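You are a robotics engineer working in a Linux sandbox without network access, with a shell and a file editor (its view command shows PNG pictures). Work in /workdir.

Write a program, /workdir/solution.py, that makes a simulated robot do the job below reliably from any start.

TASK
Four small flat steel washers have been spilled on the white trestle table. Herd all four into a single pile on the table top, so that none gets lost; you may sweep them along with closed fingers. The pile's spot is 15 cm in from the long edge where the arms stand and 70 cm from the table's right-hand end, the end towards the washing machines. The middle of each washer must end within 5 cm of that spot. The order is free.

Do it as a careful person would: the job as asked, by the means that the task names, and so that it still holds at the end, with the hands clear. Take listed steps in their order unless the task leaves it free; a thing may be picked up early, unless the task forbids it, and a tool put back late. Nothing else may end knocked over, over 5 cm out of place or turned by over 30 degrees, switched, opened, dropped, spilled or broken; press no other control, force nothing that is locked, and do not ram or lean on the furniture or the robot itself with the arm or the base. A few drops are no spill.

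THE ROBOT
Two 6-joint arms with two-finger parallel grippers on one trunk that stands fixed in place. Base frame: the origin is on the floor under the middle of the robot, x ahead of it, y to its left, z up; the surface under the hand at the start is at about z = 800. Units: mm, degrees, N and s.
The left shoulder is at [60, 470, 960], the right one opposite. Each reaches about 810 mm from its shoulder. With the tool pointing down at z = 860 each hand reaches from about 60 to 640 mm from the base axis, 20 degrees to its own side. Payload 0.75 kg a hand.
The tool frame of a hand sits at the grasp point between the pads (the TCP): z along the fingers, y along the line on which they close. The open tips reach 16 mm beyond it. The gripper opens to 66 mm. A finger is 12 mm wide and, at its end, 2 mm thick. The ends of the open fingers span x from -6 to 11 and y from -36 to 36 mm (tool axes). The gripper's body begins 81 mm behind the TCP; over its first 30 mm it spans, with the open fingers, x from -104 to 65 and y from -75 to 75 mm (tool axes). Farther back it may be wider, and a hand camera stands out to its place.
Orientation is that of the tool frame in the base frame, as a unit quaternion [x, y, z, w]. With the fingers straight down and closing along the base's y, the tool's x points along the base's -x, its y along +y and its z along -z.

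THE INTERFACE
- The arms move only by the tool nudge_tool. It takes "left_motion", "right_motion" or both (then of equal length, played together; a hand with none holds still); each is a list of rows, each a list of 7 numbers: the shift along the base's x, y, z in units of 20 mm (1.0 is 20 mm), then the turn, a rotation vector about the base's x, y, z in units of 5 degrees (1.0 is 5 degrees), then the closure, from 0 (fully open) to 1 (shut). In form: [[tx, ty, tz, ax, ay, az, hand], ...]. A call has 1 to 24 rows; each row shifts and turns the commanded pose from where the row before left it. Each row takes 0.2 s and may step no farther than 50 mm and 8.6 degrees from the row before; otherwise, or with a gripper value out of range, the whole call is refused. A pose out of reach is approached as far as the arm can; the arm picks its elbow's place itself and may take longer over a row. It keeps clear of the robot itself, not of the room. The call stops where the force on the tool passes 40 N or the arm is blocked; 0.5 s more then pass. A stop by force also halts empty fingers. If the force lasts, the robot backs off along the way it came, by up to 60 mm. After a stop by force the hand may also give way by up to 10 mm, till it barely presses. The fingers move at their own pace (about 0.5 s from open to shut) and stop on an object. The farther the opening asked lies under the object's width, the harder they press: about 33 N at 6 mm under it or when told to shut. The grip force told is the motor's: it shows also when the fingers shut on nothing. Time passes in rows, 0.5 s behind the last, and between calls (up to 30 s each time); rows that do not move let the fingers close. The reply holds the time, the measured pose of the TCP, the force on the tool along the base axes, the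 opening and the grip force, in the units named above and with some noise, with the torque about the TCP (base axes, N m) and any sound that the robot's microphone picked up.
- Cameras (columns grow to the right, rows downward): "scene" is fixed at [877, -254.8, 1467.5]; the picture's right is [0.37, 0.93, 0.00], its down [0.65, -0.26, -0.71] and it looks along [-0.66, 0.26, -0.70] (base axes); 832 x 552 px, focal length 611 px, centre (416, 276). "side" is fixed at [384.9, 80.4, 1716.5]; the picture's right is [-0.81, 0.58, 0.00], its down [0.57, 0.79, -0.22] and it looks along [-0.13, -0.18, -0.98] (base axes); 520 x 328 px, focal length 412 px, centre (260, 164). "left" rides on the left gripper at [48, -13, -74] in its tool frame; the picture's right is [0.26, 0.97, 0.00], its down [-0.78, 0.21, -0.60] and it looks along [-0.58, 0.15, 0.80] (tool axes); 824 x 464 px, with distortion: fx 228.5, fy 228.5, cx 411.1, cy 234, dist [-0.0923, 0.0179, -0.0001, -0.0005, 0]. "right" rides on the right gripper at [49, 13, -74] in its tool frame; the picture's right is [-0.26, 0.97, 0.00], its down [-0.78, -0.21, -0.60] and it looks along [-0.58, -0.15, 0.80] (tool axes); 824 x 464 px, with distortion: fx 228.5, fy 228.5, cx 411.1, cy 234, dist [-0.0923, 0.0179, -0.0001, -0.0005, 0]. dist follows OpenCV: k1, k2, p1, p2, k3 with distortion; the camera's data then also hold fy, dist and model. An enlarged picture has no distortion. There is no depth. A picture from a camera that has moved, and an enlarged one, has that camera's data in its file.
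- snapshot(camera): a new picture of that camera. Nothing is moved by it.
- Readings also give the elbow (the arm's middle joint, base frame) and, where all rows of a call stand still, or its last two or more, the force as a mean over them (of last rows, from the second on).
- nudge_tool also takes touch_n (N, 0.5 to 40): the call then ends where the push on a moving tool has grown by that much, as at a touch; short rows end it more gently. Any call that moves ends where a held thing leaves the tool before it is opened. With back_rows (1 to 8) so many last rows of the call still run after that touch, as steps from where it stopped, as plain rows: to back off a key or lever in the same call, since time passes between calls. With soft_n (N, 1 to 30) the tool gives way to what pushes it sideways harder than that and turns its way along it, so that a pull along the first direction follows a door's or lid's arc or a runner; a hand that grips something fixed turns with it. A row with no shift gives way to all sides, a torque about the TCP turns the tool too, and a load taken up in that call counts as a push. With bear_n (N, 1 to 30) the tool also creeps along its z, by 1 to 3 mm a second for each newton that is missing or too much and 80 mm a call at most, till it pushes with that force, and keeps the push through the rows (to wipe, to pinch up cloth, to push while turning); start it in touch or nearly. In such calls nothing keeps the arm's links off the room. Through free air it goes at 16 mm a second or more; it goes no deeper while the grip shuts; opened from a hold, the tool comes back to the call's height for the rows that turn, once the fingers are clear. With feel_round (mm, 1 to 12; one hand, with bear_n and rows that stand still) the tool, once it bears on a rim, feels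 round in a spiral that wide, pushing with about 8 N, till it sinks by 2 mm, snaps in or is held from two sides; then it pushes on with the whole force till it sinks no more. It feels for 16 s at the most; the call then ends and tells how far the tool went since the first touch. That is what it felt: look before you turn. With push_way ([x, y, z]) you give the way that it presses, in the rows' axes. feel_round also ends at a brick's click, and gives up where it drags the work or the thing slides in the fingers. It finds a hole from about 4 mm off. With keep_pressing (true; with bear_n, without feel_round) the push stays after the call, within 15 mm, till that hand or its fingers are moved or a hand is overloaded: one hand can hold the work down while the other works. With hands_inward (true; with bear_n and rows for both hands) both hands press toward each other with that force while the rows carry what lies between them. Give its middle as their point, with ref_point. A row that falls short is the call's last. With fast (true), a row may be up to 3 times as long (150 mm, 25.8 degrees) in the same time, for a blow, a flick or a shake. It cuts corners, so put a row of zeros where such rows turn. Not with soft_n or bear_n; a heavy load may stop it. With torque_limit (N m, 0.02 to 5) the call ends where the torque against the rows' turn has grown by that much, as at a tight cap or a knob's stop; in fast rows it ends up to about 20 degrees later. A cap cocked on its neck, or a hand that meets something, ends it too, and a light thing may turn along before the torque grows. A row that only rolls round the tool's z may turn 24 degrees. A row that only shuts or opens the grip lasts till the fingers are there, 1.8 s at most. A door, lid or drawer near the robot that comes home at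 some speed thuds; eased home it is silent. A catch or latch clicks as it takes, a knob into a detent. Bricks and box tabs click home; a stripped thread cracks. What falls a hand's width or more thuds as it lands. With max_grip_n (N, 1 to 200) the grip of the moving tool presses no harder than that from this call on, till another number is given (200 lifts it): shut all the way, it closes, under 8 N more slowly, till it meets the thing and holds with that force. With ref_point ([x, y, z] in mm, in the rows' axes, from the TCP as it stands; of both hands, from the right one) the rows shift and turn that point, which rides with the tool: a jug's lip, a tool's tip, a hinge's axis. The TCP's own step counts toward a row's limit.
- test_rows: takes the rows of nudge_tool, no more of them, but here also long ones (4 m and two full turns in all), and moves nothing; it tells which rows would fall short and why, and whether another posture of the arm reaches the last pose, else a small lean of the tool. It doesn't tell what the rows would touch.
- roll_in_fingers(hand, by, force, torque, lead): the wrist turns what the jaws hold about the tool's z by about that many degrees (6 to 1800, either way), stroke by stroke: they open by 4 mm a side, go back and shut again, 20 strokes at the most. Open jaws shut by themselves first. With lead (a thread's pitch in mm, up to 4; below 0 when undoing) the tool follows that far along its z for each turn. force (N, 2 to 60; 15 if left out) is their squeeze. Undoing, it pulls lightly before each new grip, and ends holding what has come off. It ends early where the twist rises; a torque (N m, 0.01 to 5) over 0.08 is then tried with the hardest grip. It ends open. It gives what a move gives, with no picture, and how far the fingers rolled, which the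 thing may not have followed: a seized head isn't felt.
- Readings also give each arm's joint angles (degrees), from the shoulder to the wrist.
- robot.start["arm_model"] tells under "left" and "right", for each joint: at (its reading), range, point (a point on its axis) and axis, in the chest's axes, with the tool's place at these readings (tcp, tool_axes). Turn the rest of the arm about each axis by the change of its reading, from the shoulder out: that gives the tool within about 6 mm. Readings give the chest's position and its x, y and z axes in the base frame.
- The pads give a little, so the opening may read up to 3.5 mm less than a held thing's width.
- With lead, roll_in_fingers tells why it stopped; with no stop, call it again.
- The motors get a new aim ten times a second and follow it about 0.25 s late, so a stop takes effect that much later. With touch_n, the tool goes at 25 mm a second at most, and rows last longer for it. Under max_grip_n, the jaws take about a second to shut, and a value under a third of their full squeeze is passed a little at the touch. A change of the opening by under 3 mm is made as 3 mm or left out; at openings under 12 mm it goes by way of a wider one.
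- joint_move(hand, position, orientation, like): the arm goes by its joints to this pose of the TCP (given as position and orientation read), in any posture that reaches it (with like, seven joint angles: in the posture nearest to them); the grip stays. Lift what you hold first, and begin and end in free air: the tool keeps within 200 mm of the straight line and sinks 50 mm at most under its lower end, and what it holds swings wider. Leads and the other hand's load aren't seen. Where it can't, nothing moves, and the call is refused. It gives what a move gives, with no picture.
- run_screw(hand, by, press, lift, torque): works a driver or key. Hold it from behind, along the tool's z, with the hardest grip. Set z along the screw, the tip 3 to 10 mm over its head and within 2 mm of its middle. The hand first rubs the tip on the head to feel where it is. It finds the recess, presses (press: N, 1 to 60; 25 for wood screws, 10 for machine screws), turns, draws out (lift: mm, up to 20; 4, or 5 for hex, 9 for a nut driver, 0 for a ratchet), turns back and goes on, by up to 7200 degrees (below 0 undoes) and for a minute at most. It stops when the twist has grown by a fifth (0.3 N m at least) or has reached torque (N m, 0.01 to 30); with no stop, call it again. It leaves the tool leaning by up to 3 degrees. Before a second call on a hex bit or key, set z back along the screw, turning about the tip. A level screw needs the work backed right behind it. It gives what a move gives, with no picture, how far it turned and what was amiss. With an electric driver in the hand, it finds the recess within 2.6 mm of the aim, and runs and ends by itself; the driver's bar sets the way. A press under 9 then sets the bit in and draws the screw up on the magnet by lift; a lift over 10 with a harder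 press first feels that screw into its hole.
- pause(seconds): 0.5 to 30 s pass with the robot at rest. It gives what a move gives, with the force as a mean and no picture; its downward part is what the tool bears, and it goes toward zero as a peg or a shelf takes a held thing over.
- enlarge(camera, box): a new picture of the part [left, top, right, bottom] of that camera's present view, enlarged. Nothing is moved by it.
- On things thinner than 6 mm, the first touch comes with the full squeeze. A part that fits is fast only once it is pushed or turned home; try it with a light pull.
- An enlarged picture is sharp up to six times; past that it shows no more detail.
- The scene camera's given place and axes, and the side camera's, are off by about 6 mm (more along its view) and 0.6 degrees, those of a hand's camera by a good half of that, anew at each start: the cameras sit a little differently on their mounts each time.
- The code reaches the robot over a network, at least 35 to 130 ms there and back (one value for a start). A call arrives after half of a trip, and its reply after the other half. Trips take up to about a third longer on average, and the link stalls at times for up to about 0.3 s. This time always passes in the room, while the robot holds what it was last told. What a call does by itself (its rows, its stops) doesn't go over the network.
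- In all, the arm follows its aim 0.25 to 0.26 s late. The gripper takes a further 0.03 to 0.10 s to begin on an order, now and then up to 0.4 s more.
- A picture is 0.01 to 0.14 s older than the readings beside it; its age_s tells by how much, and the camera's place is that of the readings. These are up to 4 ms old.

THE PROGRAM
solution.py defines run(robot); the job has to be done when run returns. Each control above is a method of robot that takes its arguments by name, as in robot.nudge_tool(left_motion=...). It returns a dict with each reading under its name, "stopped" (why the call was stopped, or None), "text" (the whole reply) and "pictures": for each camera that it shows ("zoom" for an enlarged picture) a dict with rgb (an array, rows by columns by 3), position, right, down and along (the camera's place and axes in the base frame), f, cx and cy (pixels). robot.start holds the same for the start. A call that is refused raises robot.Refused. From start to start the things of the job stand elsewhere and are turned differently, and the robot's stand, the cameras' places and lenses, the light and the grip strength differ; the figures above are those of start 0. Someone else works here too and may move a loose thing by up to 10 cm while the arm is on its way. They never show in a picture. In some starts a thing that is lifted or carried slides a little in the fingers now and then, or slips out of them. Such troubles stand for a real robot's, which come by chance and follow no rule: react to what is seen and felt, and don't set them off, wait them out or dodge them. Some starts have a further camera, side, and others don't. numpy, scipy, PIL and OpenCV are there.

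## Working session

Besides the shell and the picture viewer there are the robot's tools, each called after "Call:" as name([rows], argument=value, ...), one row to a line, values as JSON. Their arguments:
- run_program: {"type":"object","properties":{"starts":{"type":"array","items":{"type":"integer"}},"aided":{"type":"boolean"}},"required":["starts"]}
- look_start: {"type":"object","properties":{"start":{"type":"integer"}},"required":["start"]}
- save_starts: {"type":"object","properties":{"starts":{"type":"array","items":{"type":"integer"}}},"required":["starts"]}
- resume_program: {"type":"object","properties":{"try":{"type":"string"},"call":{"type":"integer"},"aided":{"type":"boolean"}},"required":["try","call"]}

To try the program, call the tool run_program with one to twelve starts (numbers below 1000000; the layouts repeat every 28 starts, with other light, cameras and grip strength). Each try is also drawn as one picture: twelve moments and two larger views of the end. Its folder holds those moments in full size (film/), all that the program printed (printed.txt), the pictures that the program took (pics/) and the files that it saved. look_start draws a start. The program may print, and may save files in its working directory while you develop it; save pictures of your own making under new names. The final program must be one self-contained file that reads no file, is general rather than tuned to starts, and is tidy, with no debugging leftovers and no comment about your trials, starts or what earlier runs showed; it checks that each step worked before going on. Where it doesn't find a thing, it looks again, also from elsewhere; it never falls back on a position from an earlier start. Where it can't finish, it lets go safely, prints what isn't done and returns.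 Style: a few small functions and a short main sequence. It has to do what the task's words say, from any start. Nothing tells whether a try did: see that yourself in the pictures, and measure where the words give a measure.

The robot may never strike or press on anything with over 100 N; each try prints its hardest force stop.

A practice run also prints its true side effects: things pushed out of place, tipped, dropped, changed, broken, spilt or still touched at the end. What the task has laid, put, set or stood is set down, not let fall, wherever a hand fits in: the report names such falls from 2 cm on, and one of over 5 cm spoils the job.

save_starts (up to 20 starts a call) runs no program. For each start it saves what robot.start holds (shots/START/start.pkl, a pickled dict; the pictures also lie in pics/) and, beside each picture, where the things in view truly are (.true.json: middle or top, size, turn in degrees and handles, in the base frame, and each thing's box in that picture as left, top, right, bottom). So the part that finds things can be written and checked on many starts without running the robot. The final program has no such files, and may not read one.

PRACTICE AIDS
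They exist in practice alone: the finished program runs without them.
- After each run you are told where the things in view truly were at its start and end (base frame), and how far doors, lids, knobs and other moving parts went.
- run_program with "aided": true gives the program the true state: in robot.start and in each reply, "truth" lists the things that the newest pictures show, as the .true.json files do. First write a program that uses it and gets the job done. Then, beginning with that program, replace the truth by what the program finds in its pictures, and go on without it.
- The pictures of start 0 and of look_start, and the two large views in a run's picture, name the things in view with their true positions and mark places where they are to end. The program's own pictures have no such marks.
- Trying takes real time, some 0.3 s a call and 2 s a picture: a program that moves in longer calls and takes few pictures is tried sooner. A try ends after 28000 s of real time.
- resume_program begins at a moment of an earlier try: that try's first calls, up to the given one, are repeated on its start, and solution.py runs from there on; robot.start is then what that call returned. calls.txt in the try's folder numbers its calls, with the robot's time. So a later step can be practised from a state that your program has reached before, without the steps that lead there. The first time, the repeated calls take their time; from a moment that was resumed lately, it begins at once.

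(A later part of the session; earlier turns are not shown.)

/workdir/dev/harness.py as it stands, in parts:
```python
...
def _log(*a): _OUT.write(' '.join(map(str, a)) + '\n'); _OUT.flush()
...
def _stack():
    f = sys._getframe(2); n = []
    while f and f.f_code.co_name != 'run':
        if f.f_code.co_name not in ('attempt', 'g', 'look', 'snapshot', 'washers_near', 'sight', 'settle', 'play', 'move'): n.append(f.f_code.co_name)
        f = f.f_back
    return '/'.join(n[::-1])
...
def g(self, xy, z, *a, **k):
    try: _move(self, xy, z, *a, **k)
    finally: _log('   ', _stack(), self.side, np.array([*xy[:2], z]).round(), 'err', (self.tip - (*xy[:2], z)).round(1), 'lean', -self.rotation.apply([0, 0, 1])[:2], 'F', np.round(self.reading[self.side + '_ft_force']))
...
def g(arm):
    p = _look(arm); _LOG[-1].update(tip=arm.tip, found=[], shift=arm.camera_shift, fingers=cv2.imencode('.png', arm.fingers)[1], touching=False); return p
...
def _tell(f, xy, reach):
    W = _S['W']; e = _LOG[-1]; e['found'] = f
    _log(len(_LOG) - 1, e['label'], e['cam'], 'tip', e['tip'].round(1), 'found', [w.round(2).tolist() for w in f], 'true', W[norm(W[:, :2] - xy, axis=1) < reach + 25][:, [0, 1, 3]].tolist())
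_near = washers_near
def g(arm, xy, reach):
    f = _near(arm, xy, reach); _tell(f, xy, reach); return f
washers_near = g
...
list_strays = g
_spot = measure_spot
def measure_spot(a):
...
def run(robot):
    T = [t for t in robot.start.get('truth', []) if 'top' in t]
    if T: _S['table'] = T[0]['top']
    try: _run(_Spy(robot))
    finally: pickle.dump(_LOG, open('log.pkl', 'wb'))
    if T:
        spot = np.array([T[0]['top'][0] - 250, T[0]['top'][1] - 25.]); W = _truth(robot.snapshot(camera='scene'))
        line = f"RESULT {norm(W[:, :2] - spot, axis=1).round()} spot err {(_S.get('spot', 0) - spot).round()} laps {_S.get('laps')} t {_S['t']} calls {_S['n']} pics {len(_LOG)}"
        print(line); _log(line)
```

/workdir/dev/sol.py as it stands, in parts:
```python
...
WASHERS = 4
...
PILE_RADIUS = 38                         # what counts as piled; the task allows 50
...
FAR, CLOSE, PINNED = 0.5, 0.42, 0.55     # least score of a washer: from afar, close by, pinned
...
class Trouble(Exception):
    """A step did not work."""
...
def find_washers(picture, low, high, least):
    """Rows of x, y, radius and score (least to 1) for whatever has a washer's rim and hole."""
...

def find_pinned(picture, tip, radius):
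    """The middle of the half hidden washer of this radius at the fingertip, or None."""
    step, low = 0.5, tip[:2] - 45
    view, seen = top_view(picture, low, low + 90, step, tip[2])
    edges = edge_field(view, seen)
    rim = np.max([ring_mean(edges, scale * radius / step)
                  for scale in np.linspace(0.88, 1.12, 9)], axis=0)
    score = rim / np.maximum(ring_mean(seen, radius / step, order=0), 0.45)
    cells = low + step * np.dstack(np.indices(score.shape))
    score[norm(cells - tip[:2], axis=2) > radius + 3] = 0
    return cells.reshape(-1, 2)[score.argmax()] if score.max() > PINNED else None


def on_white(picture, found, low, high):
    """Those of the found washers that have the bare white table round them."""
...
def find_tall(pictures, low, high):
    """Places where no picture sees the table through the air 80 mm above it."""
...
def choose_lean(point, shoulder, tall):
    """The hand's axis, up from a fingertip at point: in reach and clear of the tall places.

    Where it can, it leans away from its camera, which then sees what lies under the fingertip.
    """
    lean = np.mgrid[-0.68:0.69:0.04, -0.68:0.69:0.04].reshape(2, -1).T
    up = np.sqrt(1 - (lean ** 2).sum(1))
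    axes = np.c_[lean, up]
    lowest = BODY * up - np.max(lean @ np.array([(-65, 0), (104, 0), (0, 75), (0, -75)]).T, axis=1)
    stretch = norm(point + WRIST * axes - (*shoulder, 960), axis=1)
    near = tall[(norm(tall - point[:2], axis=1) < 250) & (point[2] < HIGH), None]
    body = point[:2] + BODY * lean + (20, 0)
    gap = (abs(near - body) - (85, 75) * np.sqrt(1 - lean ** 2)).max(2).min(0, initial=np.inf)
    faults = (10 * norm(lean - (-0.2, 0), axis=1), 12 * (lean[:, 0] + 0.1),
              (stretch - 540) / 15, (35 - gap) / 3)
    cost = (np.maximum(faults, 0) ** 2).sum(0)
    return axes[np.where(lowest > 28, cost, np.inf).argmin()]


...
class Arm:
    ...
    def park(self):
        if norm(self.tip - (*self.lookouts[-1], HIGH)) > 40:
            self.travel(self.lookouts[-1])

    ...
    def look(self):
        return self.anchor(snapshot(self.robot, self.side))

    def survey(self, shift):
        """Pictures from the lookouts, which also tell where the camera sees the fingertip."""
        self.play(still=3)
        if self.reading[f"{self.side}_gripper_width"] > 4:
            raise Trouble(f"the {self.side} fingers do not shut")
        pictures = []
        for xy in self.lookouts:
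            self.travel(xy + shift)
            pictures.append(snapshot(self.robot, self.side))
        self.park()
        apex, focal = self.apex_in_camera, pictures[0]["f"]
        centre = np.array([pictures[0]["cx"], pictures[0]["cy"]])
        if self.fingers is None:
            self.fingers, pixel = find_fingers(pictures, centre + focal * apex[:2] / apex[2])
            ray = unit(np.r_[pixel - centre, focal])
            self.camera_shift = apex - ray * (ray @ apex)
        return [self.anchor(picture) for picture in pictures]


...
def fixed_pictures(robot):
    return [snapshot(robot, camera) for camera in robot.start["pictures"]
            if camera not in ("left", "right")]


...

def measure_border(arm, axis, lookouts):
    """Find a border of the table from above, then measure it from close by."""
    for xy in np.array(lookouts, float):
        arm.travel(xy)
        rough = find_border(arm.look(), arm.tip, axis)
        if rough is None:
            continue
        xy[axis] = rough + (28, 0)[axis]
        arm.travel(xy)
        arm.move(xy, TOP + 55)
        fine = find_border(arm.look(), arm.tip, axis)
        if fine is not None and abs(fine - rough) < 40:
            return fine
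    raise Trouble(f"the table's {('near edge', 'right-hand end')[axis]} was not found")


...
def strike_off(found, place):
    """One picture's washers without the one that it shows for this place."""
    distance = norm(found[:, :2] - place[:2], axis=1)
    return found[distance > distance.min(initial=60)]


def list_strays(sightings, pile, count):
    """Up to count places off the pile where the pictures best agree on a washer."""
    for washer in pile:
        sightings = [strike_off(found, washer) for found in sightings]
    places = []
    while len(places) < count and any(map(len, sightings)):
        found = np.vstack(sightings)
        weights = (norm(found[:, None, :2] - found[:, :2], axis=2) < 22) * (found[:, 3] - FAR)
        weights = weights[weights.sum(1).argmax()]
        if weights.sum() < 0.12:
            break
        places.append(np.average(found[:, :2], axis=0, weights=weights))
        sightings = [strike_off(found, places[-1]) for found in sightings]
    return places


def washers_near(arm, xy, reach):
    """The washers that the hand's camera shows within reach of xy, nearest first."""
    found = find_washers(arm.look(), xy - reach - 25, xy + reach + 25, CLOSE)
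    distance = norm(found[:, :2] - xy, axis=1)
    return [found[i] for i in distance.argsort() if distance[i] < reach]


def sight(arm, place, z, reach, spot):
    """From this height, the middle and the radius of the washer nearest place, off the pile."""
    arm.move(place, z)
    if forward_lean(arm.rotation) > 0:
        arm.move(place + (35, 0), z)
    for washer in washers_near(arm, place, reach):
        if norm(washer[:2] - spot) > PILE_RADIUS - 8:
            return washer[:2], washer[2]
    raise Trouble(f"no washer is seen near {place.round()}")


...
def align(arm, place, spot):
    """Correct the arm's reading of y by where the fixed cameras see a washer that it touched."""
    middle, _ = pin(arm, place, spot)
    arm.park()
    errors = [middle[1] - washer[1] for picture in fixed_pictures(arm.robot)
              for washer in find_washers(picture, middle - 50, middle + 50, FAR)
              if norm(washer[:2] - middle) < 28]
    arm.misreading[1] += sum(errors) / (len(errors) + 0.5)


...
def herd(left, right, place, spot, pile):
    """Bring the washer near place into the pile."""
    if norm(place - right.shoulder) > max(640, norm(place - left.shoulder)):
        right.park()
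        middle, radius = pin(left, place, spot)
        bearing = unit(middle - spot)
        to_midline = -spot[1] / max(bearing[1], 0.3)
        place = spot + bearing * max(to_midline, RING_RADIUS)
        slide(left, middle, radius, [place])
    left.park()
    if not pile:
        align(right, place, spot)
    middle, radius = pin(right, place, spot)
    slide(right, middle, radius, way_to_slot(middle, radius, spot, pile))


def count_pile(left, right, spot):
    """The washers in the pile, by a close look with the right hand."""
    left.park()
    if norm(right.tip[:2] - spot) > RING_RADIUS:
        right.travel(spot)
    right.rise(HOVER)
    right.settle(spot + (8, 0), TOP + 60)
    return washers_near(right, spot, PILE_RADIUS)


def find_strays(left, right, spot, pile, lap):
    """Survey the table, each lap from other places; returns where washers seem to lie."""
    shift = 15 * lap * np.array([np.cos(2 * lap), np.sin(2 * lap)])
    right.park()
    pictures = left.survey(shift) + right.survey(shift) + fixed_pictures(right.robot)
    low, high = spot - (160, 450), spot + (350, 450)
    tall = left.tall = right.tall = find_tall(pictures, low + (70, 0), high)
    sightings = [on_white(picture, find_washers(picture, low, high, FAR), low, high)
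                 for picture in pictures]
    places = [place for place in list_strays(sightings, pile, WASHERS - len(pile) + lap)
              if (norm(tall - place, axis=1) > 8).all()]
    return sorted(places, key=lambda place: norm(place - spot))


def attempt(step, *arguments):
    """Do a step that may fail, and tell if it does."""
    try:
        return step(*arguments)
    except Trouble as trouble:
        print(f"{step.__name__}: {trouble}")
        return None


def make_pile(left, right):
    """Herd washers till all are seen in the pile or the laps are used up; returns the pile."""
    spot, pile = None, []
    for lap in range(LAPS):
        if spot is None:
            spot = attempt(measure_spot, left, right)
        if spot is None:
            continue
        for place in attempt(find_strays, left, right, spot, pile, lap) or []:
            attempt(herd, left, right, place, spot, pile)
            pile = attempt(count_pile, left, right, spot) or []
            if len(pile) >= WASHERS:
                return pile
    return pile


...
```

```bash
cd /workdir; python - <<'E'
s=open('dev/sol.py').read()
def rep(a,b):
    global s
    assert s.count(a)==1,(s.count(a),a); s=s.replace(a,b)
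i=s.index('def washers_near('); j=s.index('def sight(')
s=s[:i]+s[j:]
rep('''def find_pinned(''','''def washers_near(picture, xy, reach, least=CLOSE):
    """The washers that the picture shows within reach of xy, nearest first."""
    found = find_washers(picture, xy - reach - 25, xy + reach + 25, least)
    distance = norm(found[:, :2] - xy, axis=1)
    return [found[i] for i in distance.argsort() if distance[i] < reach]


def find_pinned(''')
rep('washers_near(arm, place, reach)','washers_near(arm.look(), place, reach)')
rep('washers_near(right, spot, PILE_RADIUS)','washers_near(right.look(), spot, PILE_RADIUS)')
rep('''              for washer in find_washers(picture, middle - 50, middle + 50, FAR)
              if norm(washer[:2] - middle) < 28]
''','''              for washer in washers_near(picture, middle, 28, FAR)[:1]]
''')
i=s.index('def find_strays('); j=s.index('def attempt(')
s=s[:i]+s[j:]
rep('''def measure_border(''','''def survey(left, right, lap):
    """Pictures of the table from all cameras, the hands' from other places in each lap."""
    shift = 15 * lap * np.array([np.cos(2 * lap), np.sin(2 * lap)])
    right.park()
    return left.look_round(shift) + right.look_round(shift) + fixed_pictures(right.robot)


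def measure_border(''')
rep('def survey(self, shift)','def look_round(self, shift)')
i=s.index('def list_strays('); j=s.index('def sight(')
s=s[:i]+'''def find_strays(pictures, spot, pile, count):
    """Up to count places off the pile where the pictures best agree on a washer, nearest first."""
    low, high = spot + SEARCH_AREA
    sightings = [on_white(picture, find_washers(picture, low, high, FAR), low, high)
                 for picture in pictures]
    for washer in pile:
        sightings = [strike_off(found, washer) for found in sightings]
    places = []
    while len(places) < count and any(map(len, sightings)):
        found = np.vstack(sightings)
        weights = (norm(found[:, None, :2] - found[:, :2], axis=2) < 22) * (found[:, 3] - FAR)
        weights = weights[weights.sum(1).argmax()]
        if weights.sum() < 0.12:
            break
        places.append(np.average(found[:, :2], axis=0, weights=weights))
        sightings = [strike_off(found, places[-1]) for found in sightings]
    return sorted(places, key=lambda place: norm(place - spot))


'''+s[j:]
rep('''        if spot is None:
            spot = attempt(measure_spot, left, right)
        if spot is None:
            continue
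        for place in attempt(find_strays, left, right, spot, pile, lap) or []:
''','''        pictures = attempt(survey, left, right, lap)
        if pictures and spot is None:
            spot = attempt(measure_spot, right)
        if not pictures or spot is None:
            continue
        left.tall = right.tall = find_tall(pictures, *(spot + TALL_AREA))
        for place in find_strays(pictures, spot, pile, WASHERS - len(pile) + lap):
''')
rep('''    """Bring the washer near place into the pile."""
''','''    """Bring the washer near place into the pile."""
    if (norm(right.tall - place, axis=1) < 8).any():
        raise Trouble(f"something tall stands at {place.round()}")
''')
rep('''SLOTS = ''','''SEARCH_AREA = np.array([(-160, -450), (350, 450)])  # corners, from the spot
TALL_AREA = np.array([(-90, -450), (350, 450)])     # nearer the edge the floor shows through
SLOTS = ''')
open('dev/sol.py','w').write(s)

h=open('dev/harness.py').read()
h=h.replace('''def g(arm, xy, reach):
    f = _near(arm, xy, reach); _tell(f, xy, reach); return f''','''def g(p, xy, reach, *a):
    f = _near(p, xy, reach, *a)
    if a: _log('FIXED', np.round(f, 1).tolist(), 'hand', xy, 'true', _S['W'][norm(_S['W'][:, :2] - xy, axis=1) < 40].tolist())
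    else: _tell(f, xy, reach)
    return f''')
h=h.replace('list_strays','find_strays')
h=h.replace("_spot = measure_spot","""_align = align
def align(arm, *a):
    _align(arm, *a); _S['mis'] = arm.misreading[1].round(1); _log('MISREADING', arm.misreading)
_spot = measure_spot""")
h=h.replace("""spot err {(_S.get('spot', 0) - spot).round()}""","""centre {(W[:, :2].mean(0) - spot).round()} spot err {(_S.get('spot', 0) - spot).round()} mis {_S.get('mis')}""")
h=h.replace("'attempt', 'g',","'attempt', 'g', 'make_pile',")
open('dev/harness.py','w').write(h)
E
# test variant: old tall area and no penalty, so that the forward lean gets chosen
sed -e 's/TALL_AREA = np.array(\[(-90/TALL_AREA = np.array([(-160/' -e 's/12 \* (lean\[:, 0\] + 0.1)/0 * (lean[:, 0] + 0.1)/' dev/sol.py | cat - dev/harness.py > solution.py; python -m pyflakes dev/sol.py; awk 'length>100' dev/sol.py; diff <(cat dev/sol.py dev/harness.py) solution.py
```

```text
18c18
< TALL_AREA = np.array([(-90, -450), (350, 450)])     # nearer the edge the floor shows through
---
> TALL_AREA = np.array([(-160, -450), (350, 450)])     # nearer the edge the floor shows through
197c197
<     faults = (10 * norm(lean - (-0.2, 0), axis=1), 12 * (lean[:, 0] + 0.1),
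---
>     faults = (10 * norm(lean - (-0.2, 0), axis=1), 0 * (lean[:, 0] + 0.1),
python3.13: No module named pyflakes
```

Call:
run_program(starts=[14,7], aided=true)

```text
start 14: the program ran to its end; ended at 311 s after 245 calls; force stops 0; side effects: none; picture: runs/011_start14/film.png
truly, at the start (base frame, mm): fender washer middle [335.0, 80.0, 801.0], turned -126.0 degrees; trestle table top [600.0, -25.0, 800.0], turned -90.0 degrees; fender washer middle [304.0, -322.0, 801.0], turned 115.0 degrees; fender washer middle [477.0, -55.0, 801.0], turned 89.0 degrees; fender washer middle [430.0, 224.0, 801.0], turned -141.0 degrees; radio tuning knob middle [333.0, -433.0, 856.0], turned to 0.0 degrees (shut 0.0, open 270.0); magazine catch middle [574.0, -293.0, 830.0], slid to -0.0 (shut 0.0, open 4.0); radio volume knob middle [331.0, -479.0, 856.0], turned to 0.0 degrees (shut 0.0, open 270.0); nailer magazine middle [642.0, -293.0, 842.0], slid to 0.1 (shut 0.0, open 70.0); radio middle [278.0, -530.0, 896.0], turned 88.0 degrees; brad nailer middle [680.0, -365.0, 830.0], turned -90.0 degrees; nailer trigger middle [700.0, -378.0, 830.0], slid to -0.0 (shut 0.0, open 6.0); nailer nose middle [750.0, -269.0, 830.0], slid to -0.0 (shut 0.0, open 6.0)
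truly, at the end (base frame, mm): fender washer middle [332.0, -40.0, 801.0], turned -129.0 degrees; trestle table top [600.0, -25.0, 800.0], turned -90.0 degrees; fender washer middle [371.0, -67.0, 801.0], turned 118.0 degrees; fender washer middle [331.0, -68.0, 801.0], turned 106.0 degrees; fender washer middle [358.0, -42.0, 801.0], turned -138.0 degrees; radio tuning knob middle [333.0, -433.0, 856.0], turned to 0.0 degrees (shut 0.0, open 270.0); radio volume knob middle [331.0, -479.0, 856.0], turned to 0.0 degrees (shut 0.0, open 270.0); radio middle [278.0, -530.0, 896.0], turned 88.0 degrees; oak sill middle [514.0, 400.0, 808.0], turned -90.0 degrees; magazine catch middle [574.0, -293.0, 830.0], slid to -0.0 (shut 0.0, open 4.0); nailer magazine middle [642.0, -293.0, 842.0], slid to 0.1 (shut 0.0, open 70.0)
truly, parts that move: radio tuning knob turns from 0 (shut) to 270 (open) degrees: 0 at the start, 0 to 0 on the way, 0 at the end; magazine catch slides from 0 (shut) to 4 (open) mm: -0 at the start, -0 to -0 on the way, -0 at the end; radio volume knob turns from 0 (shut) to 270 (open) degrees: 0 at the start, 0 to 0 on the way, 0 at the end; nailer magazine slides from 0 (shut) to 70 (open) mm: 0.1 at the start, 0.1 to 0.1 on the way, 0.1 at the end; nailer trigger slides from 0 (shut) to 6 (open) mm: -0 at the start, -0 to -0 on the way, -0 at the end; nailer nose slides from 0 (shut) to 6 (open) mm: -0 at the start, -0 to -0 on the way, -0 at the end; compressor fan turns from 0 (shut) to 360 (open) degrees: 0 at the start, 0 to 0 on the way, 0 at the end
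herd: no washer is seen near [330.  82.]
herd: the washer got out from under the fingertip
Done: all four washers lie in the pile.
RESULT [21. 27. 26. 11.] centre [-2. -4.] spot err [-9.  3.] mis -5.4 laps 2 t 310.7 calls 165 pics 79

start 7: the program ran to its end; ended at 317 s after 250 calls; force stops 0; side effects: none; picture: runs/011_start7/film.png
truly, at the start (base frame, mm): fender washer middle [260.0, 124.0, 801.0], turned -26.0 degrees; trestle table top [600.0, -25.0, 800.0], turned -90.0 degrees; fender washer middle [305.0, -249.0, 801.0], turned 165.0 degrees; fender washer middle [503.0, 102.0, 801.0], turned 155.0 degrees; fender washer middle [393.0, 248.0, 801.0], turned -97.0 degrees; magazine catch middle [574.0, -293.0, 830.0], slid to -0.0 (shut 0.0, open 4.0); radio tuning knob middle [333.0, -433.0, 856.0], turned to 0.0 degrees (shut 0.0, open 270.0); wax tin middle [600.0, 142.0, 814.0], turned -90.0 degrees; nailer magazine middle [642.0, -293.0, 842.0], slid to 0.1 (shut 0.0, open 70.0); radio volume knob middle [331.0, -479.0, 856.0], turned to 0.0 degrees (shut 0.0, open 270.0); oak sill middle [470.0, 442.0, 808.0], turned -90.0 degrees; radio middle [278.0, -530.0, 896.0], turned 88.0 degrees; door casing piece middle [715.0, 30.0, 807.0], turned -86.0 degrees
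truly, at the end (base frame, mm): fender washer middle [332.0, -46.0, 801.0], turned -25.0 degrees; trestle table top [600.0, -25.0, 800.0], turned -90.0 degrees; fender washer middle [325.0, -74.0, 801.0], turned 170.0 degrees; fender washer middle [355.0, -50.0, 801.0], turned 156.0 degrees; fender washer middle [352.0, -74.0, 801.0], turned -99.0 degrees; radio tuning knob middle [333.0, -433.0, 856.0], turned to 0.0 degrees (shut 0.0, open 270.0); radio volume knob middle [331.0, -479.0, 856.0], turned to 0.0 degrees (shut 0.0, open 270.0); radio middle [278.0, -530.0, 896.0], turned 88.0 degrees; oak sill middle [470.0, 442.0, 808.0], turned -90.0 degrees; primed baseboard middle [630.0, 442.0, 808.0], turned -90.0 degrees; nailer magazine middle [642.0, -293.0, 842.0], slid to 0.1 (shut 0.0, open 70.0)
truly, parts that move: magazine catch slides from 0 (shut) to 4 (open) mm: -0 at the start, -0 to -0 on the way, -0 at the end; radio tuning knob turns from 0 (shut) to 270 (open) degrees: 0 at the start, 0 to 0 on the way, 0 at the end; nailer magazine slides from 0 (shut) to 70 (open) mm: 0.1 at the start, 0.1 to 0.1 on the way, 0.1 at the end; radio volume knob turns from 0 (shut) to 270 (open) degrees: 0 at the start, 0 to 0 on the way, 0 at the end; nailer nose slides from 0 (shut) to 6 (open) mm: -0 at the start, -0 to -0 on the way, -0 at the end; compressor fan turns from 0 (shut) to 360 (open) degrees: 0 at the start, 0 to 0 on the way, 0 at the end; nailer trigger slides from 0 (shut) to 6 (open) mm: -0 at the start, -0 to -0 on the way, -0 at the end
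herd: no washer is seen near [ 296. -230.]
herd: no washer is seen near [590. -90.]
Done: all four washers lie in the pile.
RESULT [18. 35.  5. 24.] centre [ -9. -11.] spot err [-16. -11.] mis 13.0 laps 2 t 316.7 calls 167 pics 82
```

```bash
cd /workdir; grep -v -e 'rise' -e survey -e measure_ -e park runs/011_start14/out.txt | cut -c1-190 | awk '/^    /{last=$0; next} {if (last ~ /lean \[ ?0\.[1-9]/ || last ~ /0\.[3-9][0-9]?\] F/) print last; last=""; print}'; echo; grep -v '^    ' runs/011_start7/out.txt | head -12 | cut -c1-200
```

```text
SPOT [340.99 -46.76] [600.0, -25.0, 800.0]
STRAYS [[468.0, -42.0], [335.0, 91.0], [273.0, -306.0], [419.0, 241.0]] true [[335.0, 80.0], [304.0, -322.0], [477.0, -55.0], [430.0, 224.0]]
12 herd/align/align/pin right tip [469.  -41.4 884.7] found [[468.83, -54.68, 13.72, 0.88]] true [[477.0, -55.0, 28.0]]
13 herd/align/align/pin right tip [469.2 -55.6 836.2] found [[471.83, -57.68, 13.55, 0.76]] true [[477.0, -55.0, 28.0]]
14 herd/align/align/pin right tip [473.2 -57.2 799.9] found [[477.67, -59.23, 13.55, 0.0]] true [[479.0, -53.0, 28.0]]
FIXED [[475.5, -55.7, 15.7, 0.8]] hand [477.67 -59.23] true [[477.0, -55.0, 801.0, 28.0]]
FIXED [[475.7, -49.2, 14.3, 0.8]] hand [477.67 -59.23] true [[477.0, -55.0, 801.0, 28.0]]
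MISREADING [ 0.   -5.42  0.  ]
17 herd/pin right tip [464.8 -44.8 884.1] found [[469.36, -50.1, 13.67, 0.81]] true [[477.0, -55.0, 28.0]]
18 herd/pin right tip [466.8 -52.4 828.2] found [[471.86, -53.1, 13.2, 0.73]] true [[477.0, -55.0, 28.0]]
19 herd/pin right tip [477.8 -49.9 799.9] found [[476.81, -54.93, 13.2, 0.0]] true [[479.0, -54.0, 28.0]]
20 herd/slide right tip [477.8 -49.9 799.9] found [[476.31, -55.43, 13.2, 0.0]] true [[479.0, -54.0, 28.0]]
21 herd/slide right tip [418.8 -48.2 799.6] found [[418.82, -52.68, 13.2, 0.0]] true [[422.0, -52.0, 28.0]]
22 herd/slide right tip [381.2 -81.4 800.3] found [[384.15, -84.35, 13.2, 0.0]] true [[386.0, -85.0, 28.0]]
23 herd/slide right tip [368.4 -76.3 799.8] found [[371.39, -79.75, 13.2, 0.0]] true [[373.0, -79.0, 28.0]]
24 count_pile right tip [348.3 -45.9 861.9] found [[340.49, -59.76, 13.55, 0.9]] true [[349.0, -64.0, 28.0]]
25 herd/pin right tip [331.3  91.8 885.7] found [[329.58, 81.55, 10.18, 0.69]] true [[335.0, 80.0, 22.0]]
26 herd/pin right tip [331.2  82.1 833.2] found [] true []
27 count_pile right tip [348.1 -49.5 856.5] found [[340.99, -60.26, 13.55, 0.9]] true [[349.0, -64.0, 28.0]]
    herd/pin right [ 308. -306.  880.] err [-1.8  1.1 -0. ] lean [0.37 0.32] F [-11.  -9.   0.]
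28 herd/pin right tip [ 306.4 -304.5  880. ] found [[291.19, -304.25, 16.31, 0.95]] true [[304.0, -322.0, 34.0]]
    herd/pin right [ 326. -304.  835.] err [-1.4 -3.5 -7.5] lean [0.24 0.29] F [12.  9. -3.]
29 herd/pin right tip [ 324.8 -307.8  827.5] found [[294.19, -309.75, 16.35, 0.88]] true [[304.0, -322.0, 34.0]]
    herd/pin right [ 294. -310.  808.] err [-1.8  1.4  6.4] lean [0.41 0.31] F [-12.  -8.   2.]
30 herd/pin right tip [ 293.9 -307.9  799.6] found [[292.95, -312.87, 16.35, 0.0]] true [[304.0, -322.0, 34.0]]
31 herd/slide right tip [ 293.9 -307.9  799.6] found [[292.95, -312.87, 16.35, 0.0]] true [[304.0, -322.0, 34.0]]
    herd/slide right [ 306. -240.  800.] err [-0.3 -8.1 -3.8] lean [-0.19  0.34] F [-0. -3. 11.]
32 herd/slide right tip [ 305.8 -248.6  795.7] found [] true []
33 count_pile right tip [346.5 -46.4 864.7] found [[340.02, -59.93, 13.63, 0.91]] true [[349.0, -64.0, 28.0]]
34 herd/pin left tip [420.  235.8 884.8] found [[429.74, 232.33, 10.61, 0.95], [470.03, 212.19, 9.0, 0.44]] true [[430.0, 224.0, 22.0]]
35 herd/pin left tip [429.1 233.6 835.1] found [[430.74, 229.83, 10.75, 0.96]] true [[430.0, 224.0, 22.0]]
36 herd/pin left tip [434.  228.1 800.6] found [[434.03, 226.6, 10.75, 0.0]] true [[432.0, 223.0, 22.0]]
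37 herd/slide left tip [434.  228.1 800.6] found [[434.03, 226.6, 10.75, 0.0]] true [[432.0, 223.0, 22.0]]
38 herd/slide left tip [412.8 165.1 801.8] found [[413.29, 164.6, 10.75, 0.0]] true [[411.0, 160.0, 22.0]]
39 herd/slide left tip [387.   85.9 802.3] found [[387.52, 86.43, 10.75, 0.0]] true [[385.0, 82.0, 22.0]]
40 herd/pin right tip [360.3  15.  882.8] found [[350.14, 13.15, 10.98, 0.74], [415.67, 63.43, 10.19, 0.86], [339.98, -56.33, 13.35, 0.9]] true [[427.0, 62.0, 22.0], [349.0, -64.0, 28.0], [3
41 herd/pin right tip [353.6  12.4 837.8] found [[352.14, 11.15, 10.75, 0.75]] true [[358.0, 9.0, 22.0]]
42 herd/pin right tip [352.3  11.8 799.7] found [[358.26, 12.8, 10.75, 0.0]] true [[361.0, 13.0, 22.0]]
43 herd/slide right tip [352.3  11.8 799.7] found [[358.26, 12.8, 10.75, 0.0]] true [[361.0, 13.0, 22.0]]
44 herd/slide right tip [353.8  15.1 799.7] found [[359.32, 14.56, 10.75, 0.0]] true [[362.0, 16.0, 22.0]]
45 herd/slide right tip [372.3   7.5 800.2] found [[378.28, 7.5, 10.75, 0.0]] true [[380.0, 9.0, 22.0]]
46 herd/slide right tip [366.9 -23.3 799.8] found [[372.37, -22.32, 10.75, 0.0]] true [[376.0, -22.0, 22.0]]
47 count_pile right tip [349.7 -45.8 862.5] found [[350.75, -40.51, 9.7, 0.67], [340.21, -61.08, 12.86, 0.82]] true [[349.0, -65.0, 28.0], [358.0, -43.0, 22.0]]
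STRAYS [[415.0, 80.0], [312.0, -237.0], [564.0, -67.0]] true [[427.0, 62.0], [325.0, -270.0], [349.0, -65.0], [358.0, -43.0]]
56 herd/pin left tip [413.4  77.2 885.1] found [[427.36, 71.23, 11.42, 0.86]] true [[427.0, 62.0, 22.0]]
57 herd/pin left tip [425.   73.6 833. ] found [[428.86, 69.23, 10.75, 0.9]] true [[427.0, 62.0, 22.0]]
58 herd/pin left tip [434.   66.4 802.2] found [[429.45, 66.35, 10.75, 0.0]] true [[428.0, 61.0, 22.0]]
59 herd/slide left tip [434.   66.4 802.2] found [[429.95, 66.35, 10.75, 0.0]] true [[428.0, 61.0, 22.0]]
60 herd/pin right tip [381.2   1.3 886.4] found [[379.66, 9.4, 10.61, 0.77], [350.87, -37.23, 10.61, 0.8], [340.51, -58.53, 13.03, 0.84]] true [[387.0, 6.0, 22.0], [349.0, -65.0, 28.0], [358
61 herd/pin right tip [379.2   6.3 828.8] found [[381.16, 7.4, 10.75, 0.73]] true [[387.0, 6.0, 22.0], [358.0, -43.0, 22.0]]
62 herd/pin right tip [383.6  10.2 799.5] found [[386.58, 6.22, 10.75, 0.0]] true [[388.0, 7.0, 22.0]]
63 herd/slide right tip [383.6  10.2 799.5] found [[386.08, 6.22, 10.75, 0.0]] true [[388.0, 7.0, 22.0]]
64 herd/slide right tip [383.1   9.5 799.5] found [[385.57, 4.98, 10.75, 0.0]] true [[387.0, 6.0, 22.0]]
65 herd/slide right tip [348.4  18.4 799.4] found [[351.88, 13.93, 10.75, 0.0]] true [[354.0, 15.0, 22.0]]
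66 herd/slide right tip [288.2   6.2 799.8] found [[292.7, 2.68, 10.75, 0.0]] true [[295.0, 3.0, 22.0]]
67 herd/slide right tip [293.5  -9.1 799.8] found [[298.5, -12.57, 10.75, 0.0]] true [[300.0, -12.0, 22.0]]
68 count_pile right tip [348.4 -41.8 869.6] found [[349.84, -40.01, 9.73, 0.73], [339.87, -60.99, 13.04, 0.81], [327.81, -39.48, 10.1, 0.74]] true [[335.0, -43.0, 22.0], [349.0, -65.0, 28.0]
69 herd/pin right tip [ 312.8 -241.3  884.5] found [[305.72, -263.5, 15.98, 0.9]] true [[325.0, -270.0, 34.0]]
70 herd/pin right tip [ 339.6 -265.4  827.3] found [[319.72, -263.0, 16.7, 0.92]] true [[325.0, -270.0, 34.0]]
71 herd/pin right tip [ 356.1 -264.7  835. ] found [[319.72, -265.0, 16.35, 0.92]] true [[325.0, -270.0, 34.0]]
    herd/pin right [ 320. -265.  808.] err [-2.7  2.1  7.7] lean [0.1  0.03] F [-11.  -7.   0.]
72 herd/pin right tip [ 320.  -260.7  801.4] found [[319.02, -264.23, 16.35, 0.0]] true [[325.0, -270.0, 34.0]]
73 herd/slide right tip [ 320.  -260.7  801.4] found [[319.52, -264.73, 16.35, 0.0]] true [[325.0, -270.0, 34.0]]
74 herd/slide right tip [ 325.5 -189.3  800.3] found [[335.98, -195.32, 16.35, 0.0]] true [[342.0, -194.0, 34.0]]
75 herd/slide right tip [ 328.4 -104.8  799.6] found [[338.94, -110.76, 16.35, 0.0]] true [[344.0, -109.0, 34.0]]
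76 herd/slide right tip [369.3 -80.7 800.1] found [[378.79, -86.65, 16.35, 0.0]] true [[384.0, -86.0, 34.0]]
77 herd/slide right tip [368.4 -75.5 799.6] found [[377.93, -81.98, 16.35, 0.0]] true [[384.0, -81.0, 34.0], [349.0, -65.0, 28.0]]
78 count_pile right tip [350.  -45.6 864.3] found [[349.29, -38.46, 10.77, 0.71], [325.52, -36.94, 10.42, 0.81], [322.99, -63.74, 13.6, 0.88], [359.4, -63.74, 16.08, 0.9]] true [[332.0, -40.
RESULT [21. 27. 26. 11.] centre [-2. -4.] spot err [-9.  3.] mis -5.4 laps 2 t 310.7 calls 165 pics 79

SPOT [333.71 -60.73] [600.0, -25.0, 800.0]
STRAYS [[305.0, -247.0], [255.0, 123.0], [491.0, 94.0], [388.0, 241.0]] true [[260.0, 124.0], [305.0, -249.0], [503.0, 102.0], [393.0, 248.0]]
12 herd/align/align/pin right tip [ 306.3 -243.6  885.2] found [[296.45, -229.64, 18.29, 0.71]] true [[305.0, -249.0, 34.0]]
13 herd/align/align/pin right tip [ 297.8 -229.3  834.8] found [] true []
14 count_pile right tip [341.7 -57.7 866.4] found [] true []
15 herd/align/align/pin right tip [252.3 121.  880.9] found [[247.43, 142.55, 11.67, 0.94]] true [[260.0, 124.0, 22.0]]
16 herd/align/align/pin right tip [248.  140.5 834.1] found [[249.93, 137.05, 11.8, 0.9]] true [[260.0, 124.0, 22.0]]
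17 herd/align/align/pin right tip [250.7 143.2 806.7] found [[250.68, 136.67, 11.8, 0.0]] true [[261.0, 126.0, 22.0]]
FIXED [[252.3, 118.1, 10.2, 0.9]] hand [250.68 136.67] true [[259.0, 120.0, 801.0, 22.0]]
FIXED [[263.7, 122.7, 10.0, 0.8]] hand [250.68 136.67] true [[259.0, 120.0, 801.0, 22.0]]
MISREADING [ 0.   13.03  0.  ]
20 herd/pin right tip [252.5 123.9 883.5] found [[244.07, 124.11, 12.11, 0.72]] true [[259.0, 120.0, 22.0]]
```

```bash
cd /workdir; grep STRAYS runs/011_start7/out.txt; grep -v -e 'rise' -e survey -e measure_ -e park runs/011_start7/out.txt | tail -32 | cut -c1-170; cat dev/sol.py dev/harness.py > solution.py
```

```text
STRAYS [[305.0, -247.0], [255.0, 123.0], [491.0, 94.0], [388.0, 241.0]] true [[260.0, 124.0], [305.0, -249.0], [503.0, 102.0], [393.0, 248.0]]
STRAYS [[553.0, -111.0], [314.0, -341.0]] true [[330.0, -54.0], [316.0, -346.0], [354.0, -50.0], [351.0, -74.0]]
    herd/pin/travel right [ 553. -111. 1035.] err [-3.1 -5.5 -3.8] lean [-0.47 -0.16] F [-16. -14.  -8.]
    herd/pin right [ 553. -111.  880.] err [-2.8  0.3 -0.3] lean [-0.33 -0.08] F [-18. -13.  -1.]
69 herd/pin right tip [ 549.9 -110.2  879.7] found [[589.77, -90.49, 9.0, 0.47]] true []
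    herd/pin right [590. -90. 835.] err [-1.7 -2.9 -0.5] lean [-0.39 -0.15] F [-24. -18.   0.]
70 herd/pin right tip [588.  -93.4 834.5] found [] true []
    count_pile/travel right [ 334.  -61. 1035.] err [ 0.2 -0.3  7.8] lean [-0.22 -0.03] F [ 7. 12.  0.]
    count_pile right [342. -61. 860.] err [-6.4 -0.2 20.8] lean [-0.21 -0.04] F [2. 4. 6.]
    count_pile right [342. -61. 860.] err [-1.9 -4.9 -5.8] lean [-0.2   0.01] F [-11. -16.  -1.]
71 count_pile right tip [339.9 -65.6 854.2] found [[339.71, -72.23, 11.1, 0.78], [319.21, -50.23, 11.8, 0.8], [346.21, -46.73, 14.25, 0.68]] true [[330.0, -54.0, 22.0], [
    herd/pin/travel right [ 314. -341. 1035.] err [ 2.2  1.9 10.8] lean [-0.2  -0.02] F [11.  9.  5.]
    herd/pin right [ 314. -341.  880.] err [-2.1 -3.8  8.5] lean [-0.21  0.42] F [1. 1. 7.]
72 herd/pin right tip [ 312.2 -344.8  888.5] found [[300.45, -336.56, 16.51, 0.94]] true [[316.0, -346.0, 34.0]]
    herd/pin right [ 300. -337.  835.] err [ 1.   1.6 -0. ] lean [-0.2  0.4] F [2. 3. 6.]
73 herd/pin right tip [ 301.4 -335.   835. ] found [[297.45, -340.06, 16.35, 0.91]] true [[316.0, -346.0, 34.0]]
    herd/pin right [ 297. -340.  808.] err [-0.2  0.3 -0.7] lean [-0.2   0.44] F [3. 3. 7.]
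74 herd/pin right tip [ 297.4 -340.3  794.2] found [[299.85, -349.35, 16.35, 0.0]] true [[316.0, -346.0, 34.0]]
75 herd/slide right tip [ 297.4 -340.3  794.2] found [[300.85, -349.35, 16.35, 0.0]] true [[316.0, -346.0, 34.0]]
    herd/slide right [ 305. -266.  794.] err [ 2.5 -2.5  7.2] lean [-0.2   0.02] F [ 7.  4. 14.]
76 herd/slide right tip [ 307.6 -268.1  801.4] found [[312.6, -278.63, 16.35, 0.0]] true [[321.0, -275.0, 34.0]]
    herd/slide right [ 312. -189.  801.] err [-2.4 -2.4  0.4] lean [-0.2  -0.01] F [ -8. -15.  10.]
77 herd/slide right tip [ 310.  -191.9  801.9] found [[315.99, -203.41, 16.35, 0.0]] true [[324.0, -200.0, 34.0]]
    herd/slide right [ 320. -114.  802.] err [ 0.6  0.7 -0. ] lean [-0.2 -0. ] F [ -8. -16.  10.]
78 herd/slide right tip [ 320.7 -113.   801.8] found [[326.72, -124.54, 16.35, 0.0]] true [[336.0, -122.0, 34.0]]
    herd/slide right [282. -95. 802.] err [4.5 5.9 0.1] lean [-0.21 -0.02] F [ 6.  4. 10.]
79 herd/slide right tip [286.2 -89.3 801.9] found [[291.71, -101.82, 16.35, 0.0]] true [[303.0, -99.0, 34.0]]
    herd/slide right [300. -77. 802.] err [-8.1 -3.2 -0.6] lean [-0.19  0.01] F [ -9. -17.  11.]
80 herd/slide right tip [291.6 -80.  801.3] found [[298.12, -91.99, 16.35, 0.0]] true [[308.0, -89.0, 34.0]]
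    herd/slide right [312. -64. 801.] err [-1.7  0.9  0.8] lean [-0.19 -0.  ] F [-10. -15.   9.]
    count_pile right [342. -61. 860.] err [-2.   3.2 18.4] lean [-0.21 -0.03] F [-10. -16.   0.]
    count_pile right [342. -61. 860.] err [2.  2.2 3.9] lean [-0.21 -0.02] F [-2. -1.  6.]
81 count_pile right tip [343.7 -58.6 863.9] found [[341.57, -70.96, 10.76, 0.71], [346.1, -46.33, 14.28, 0.61], [312.93, -69.95, 17.44, 0.69], [321.47, -40.81, 11.11, 0.7
RESULT [18. 35.  5. 24.] centre [ -9. -11.] spot err [-16. -11.] mis 13.0 laps 2 t 316.7 calls 167 pics 82
```

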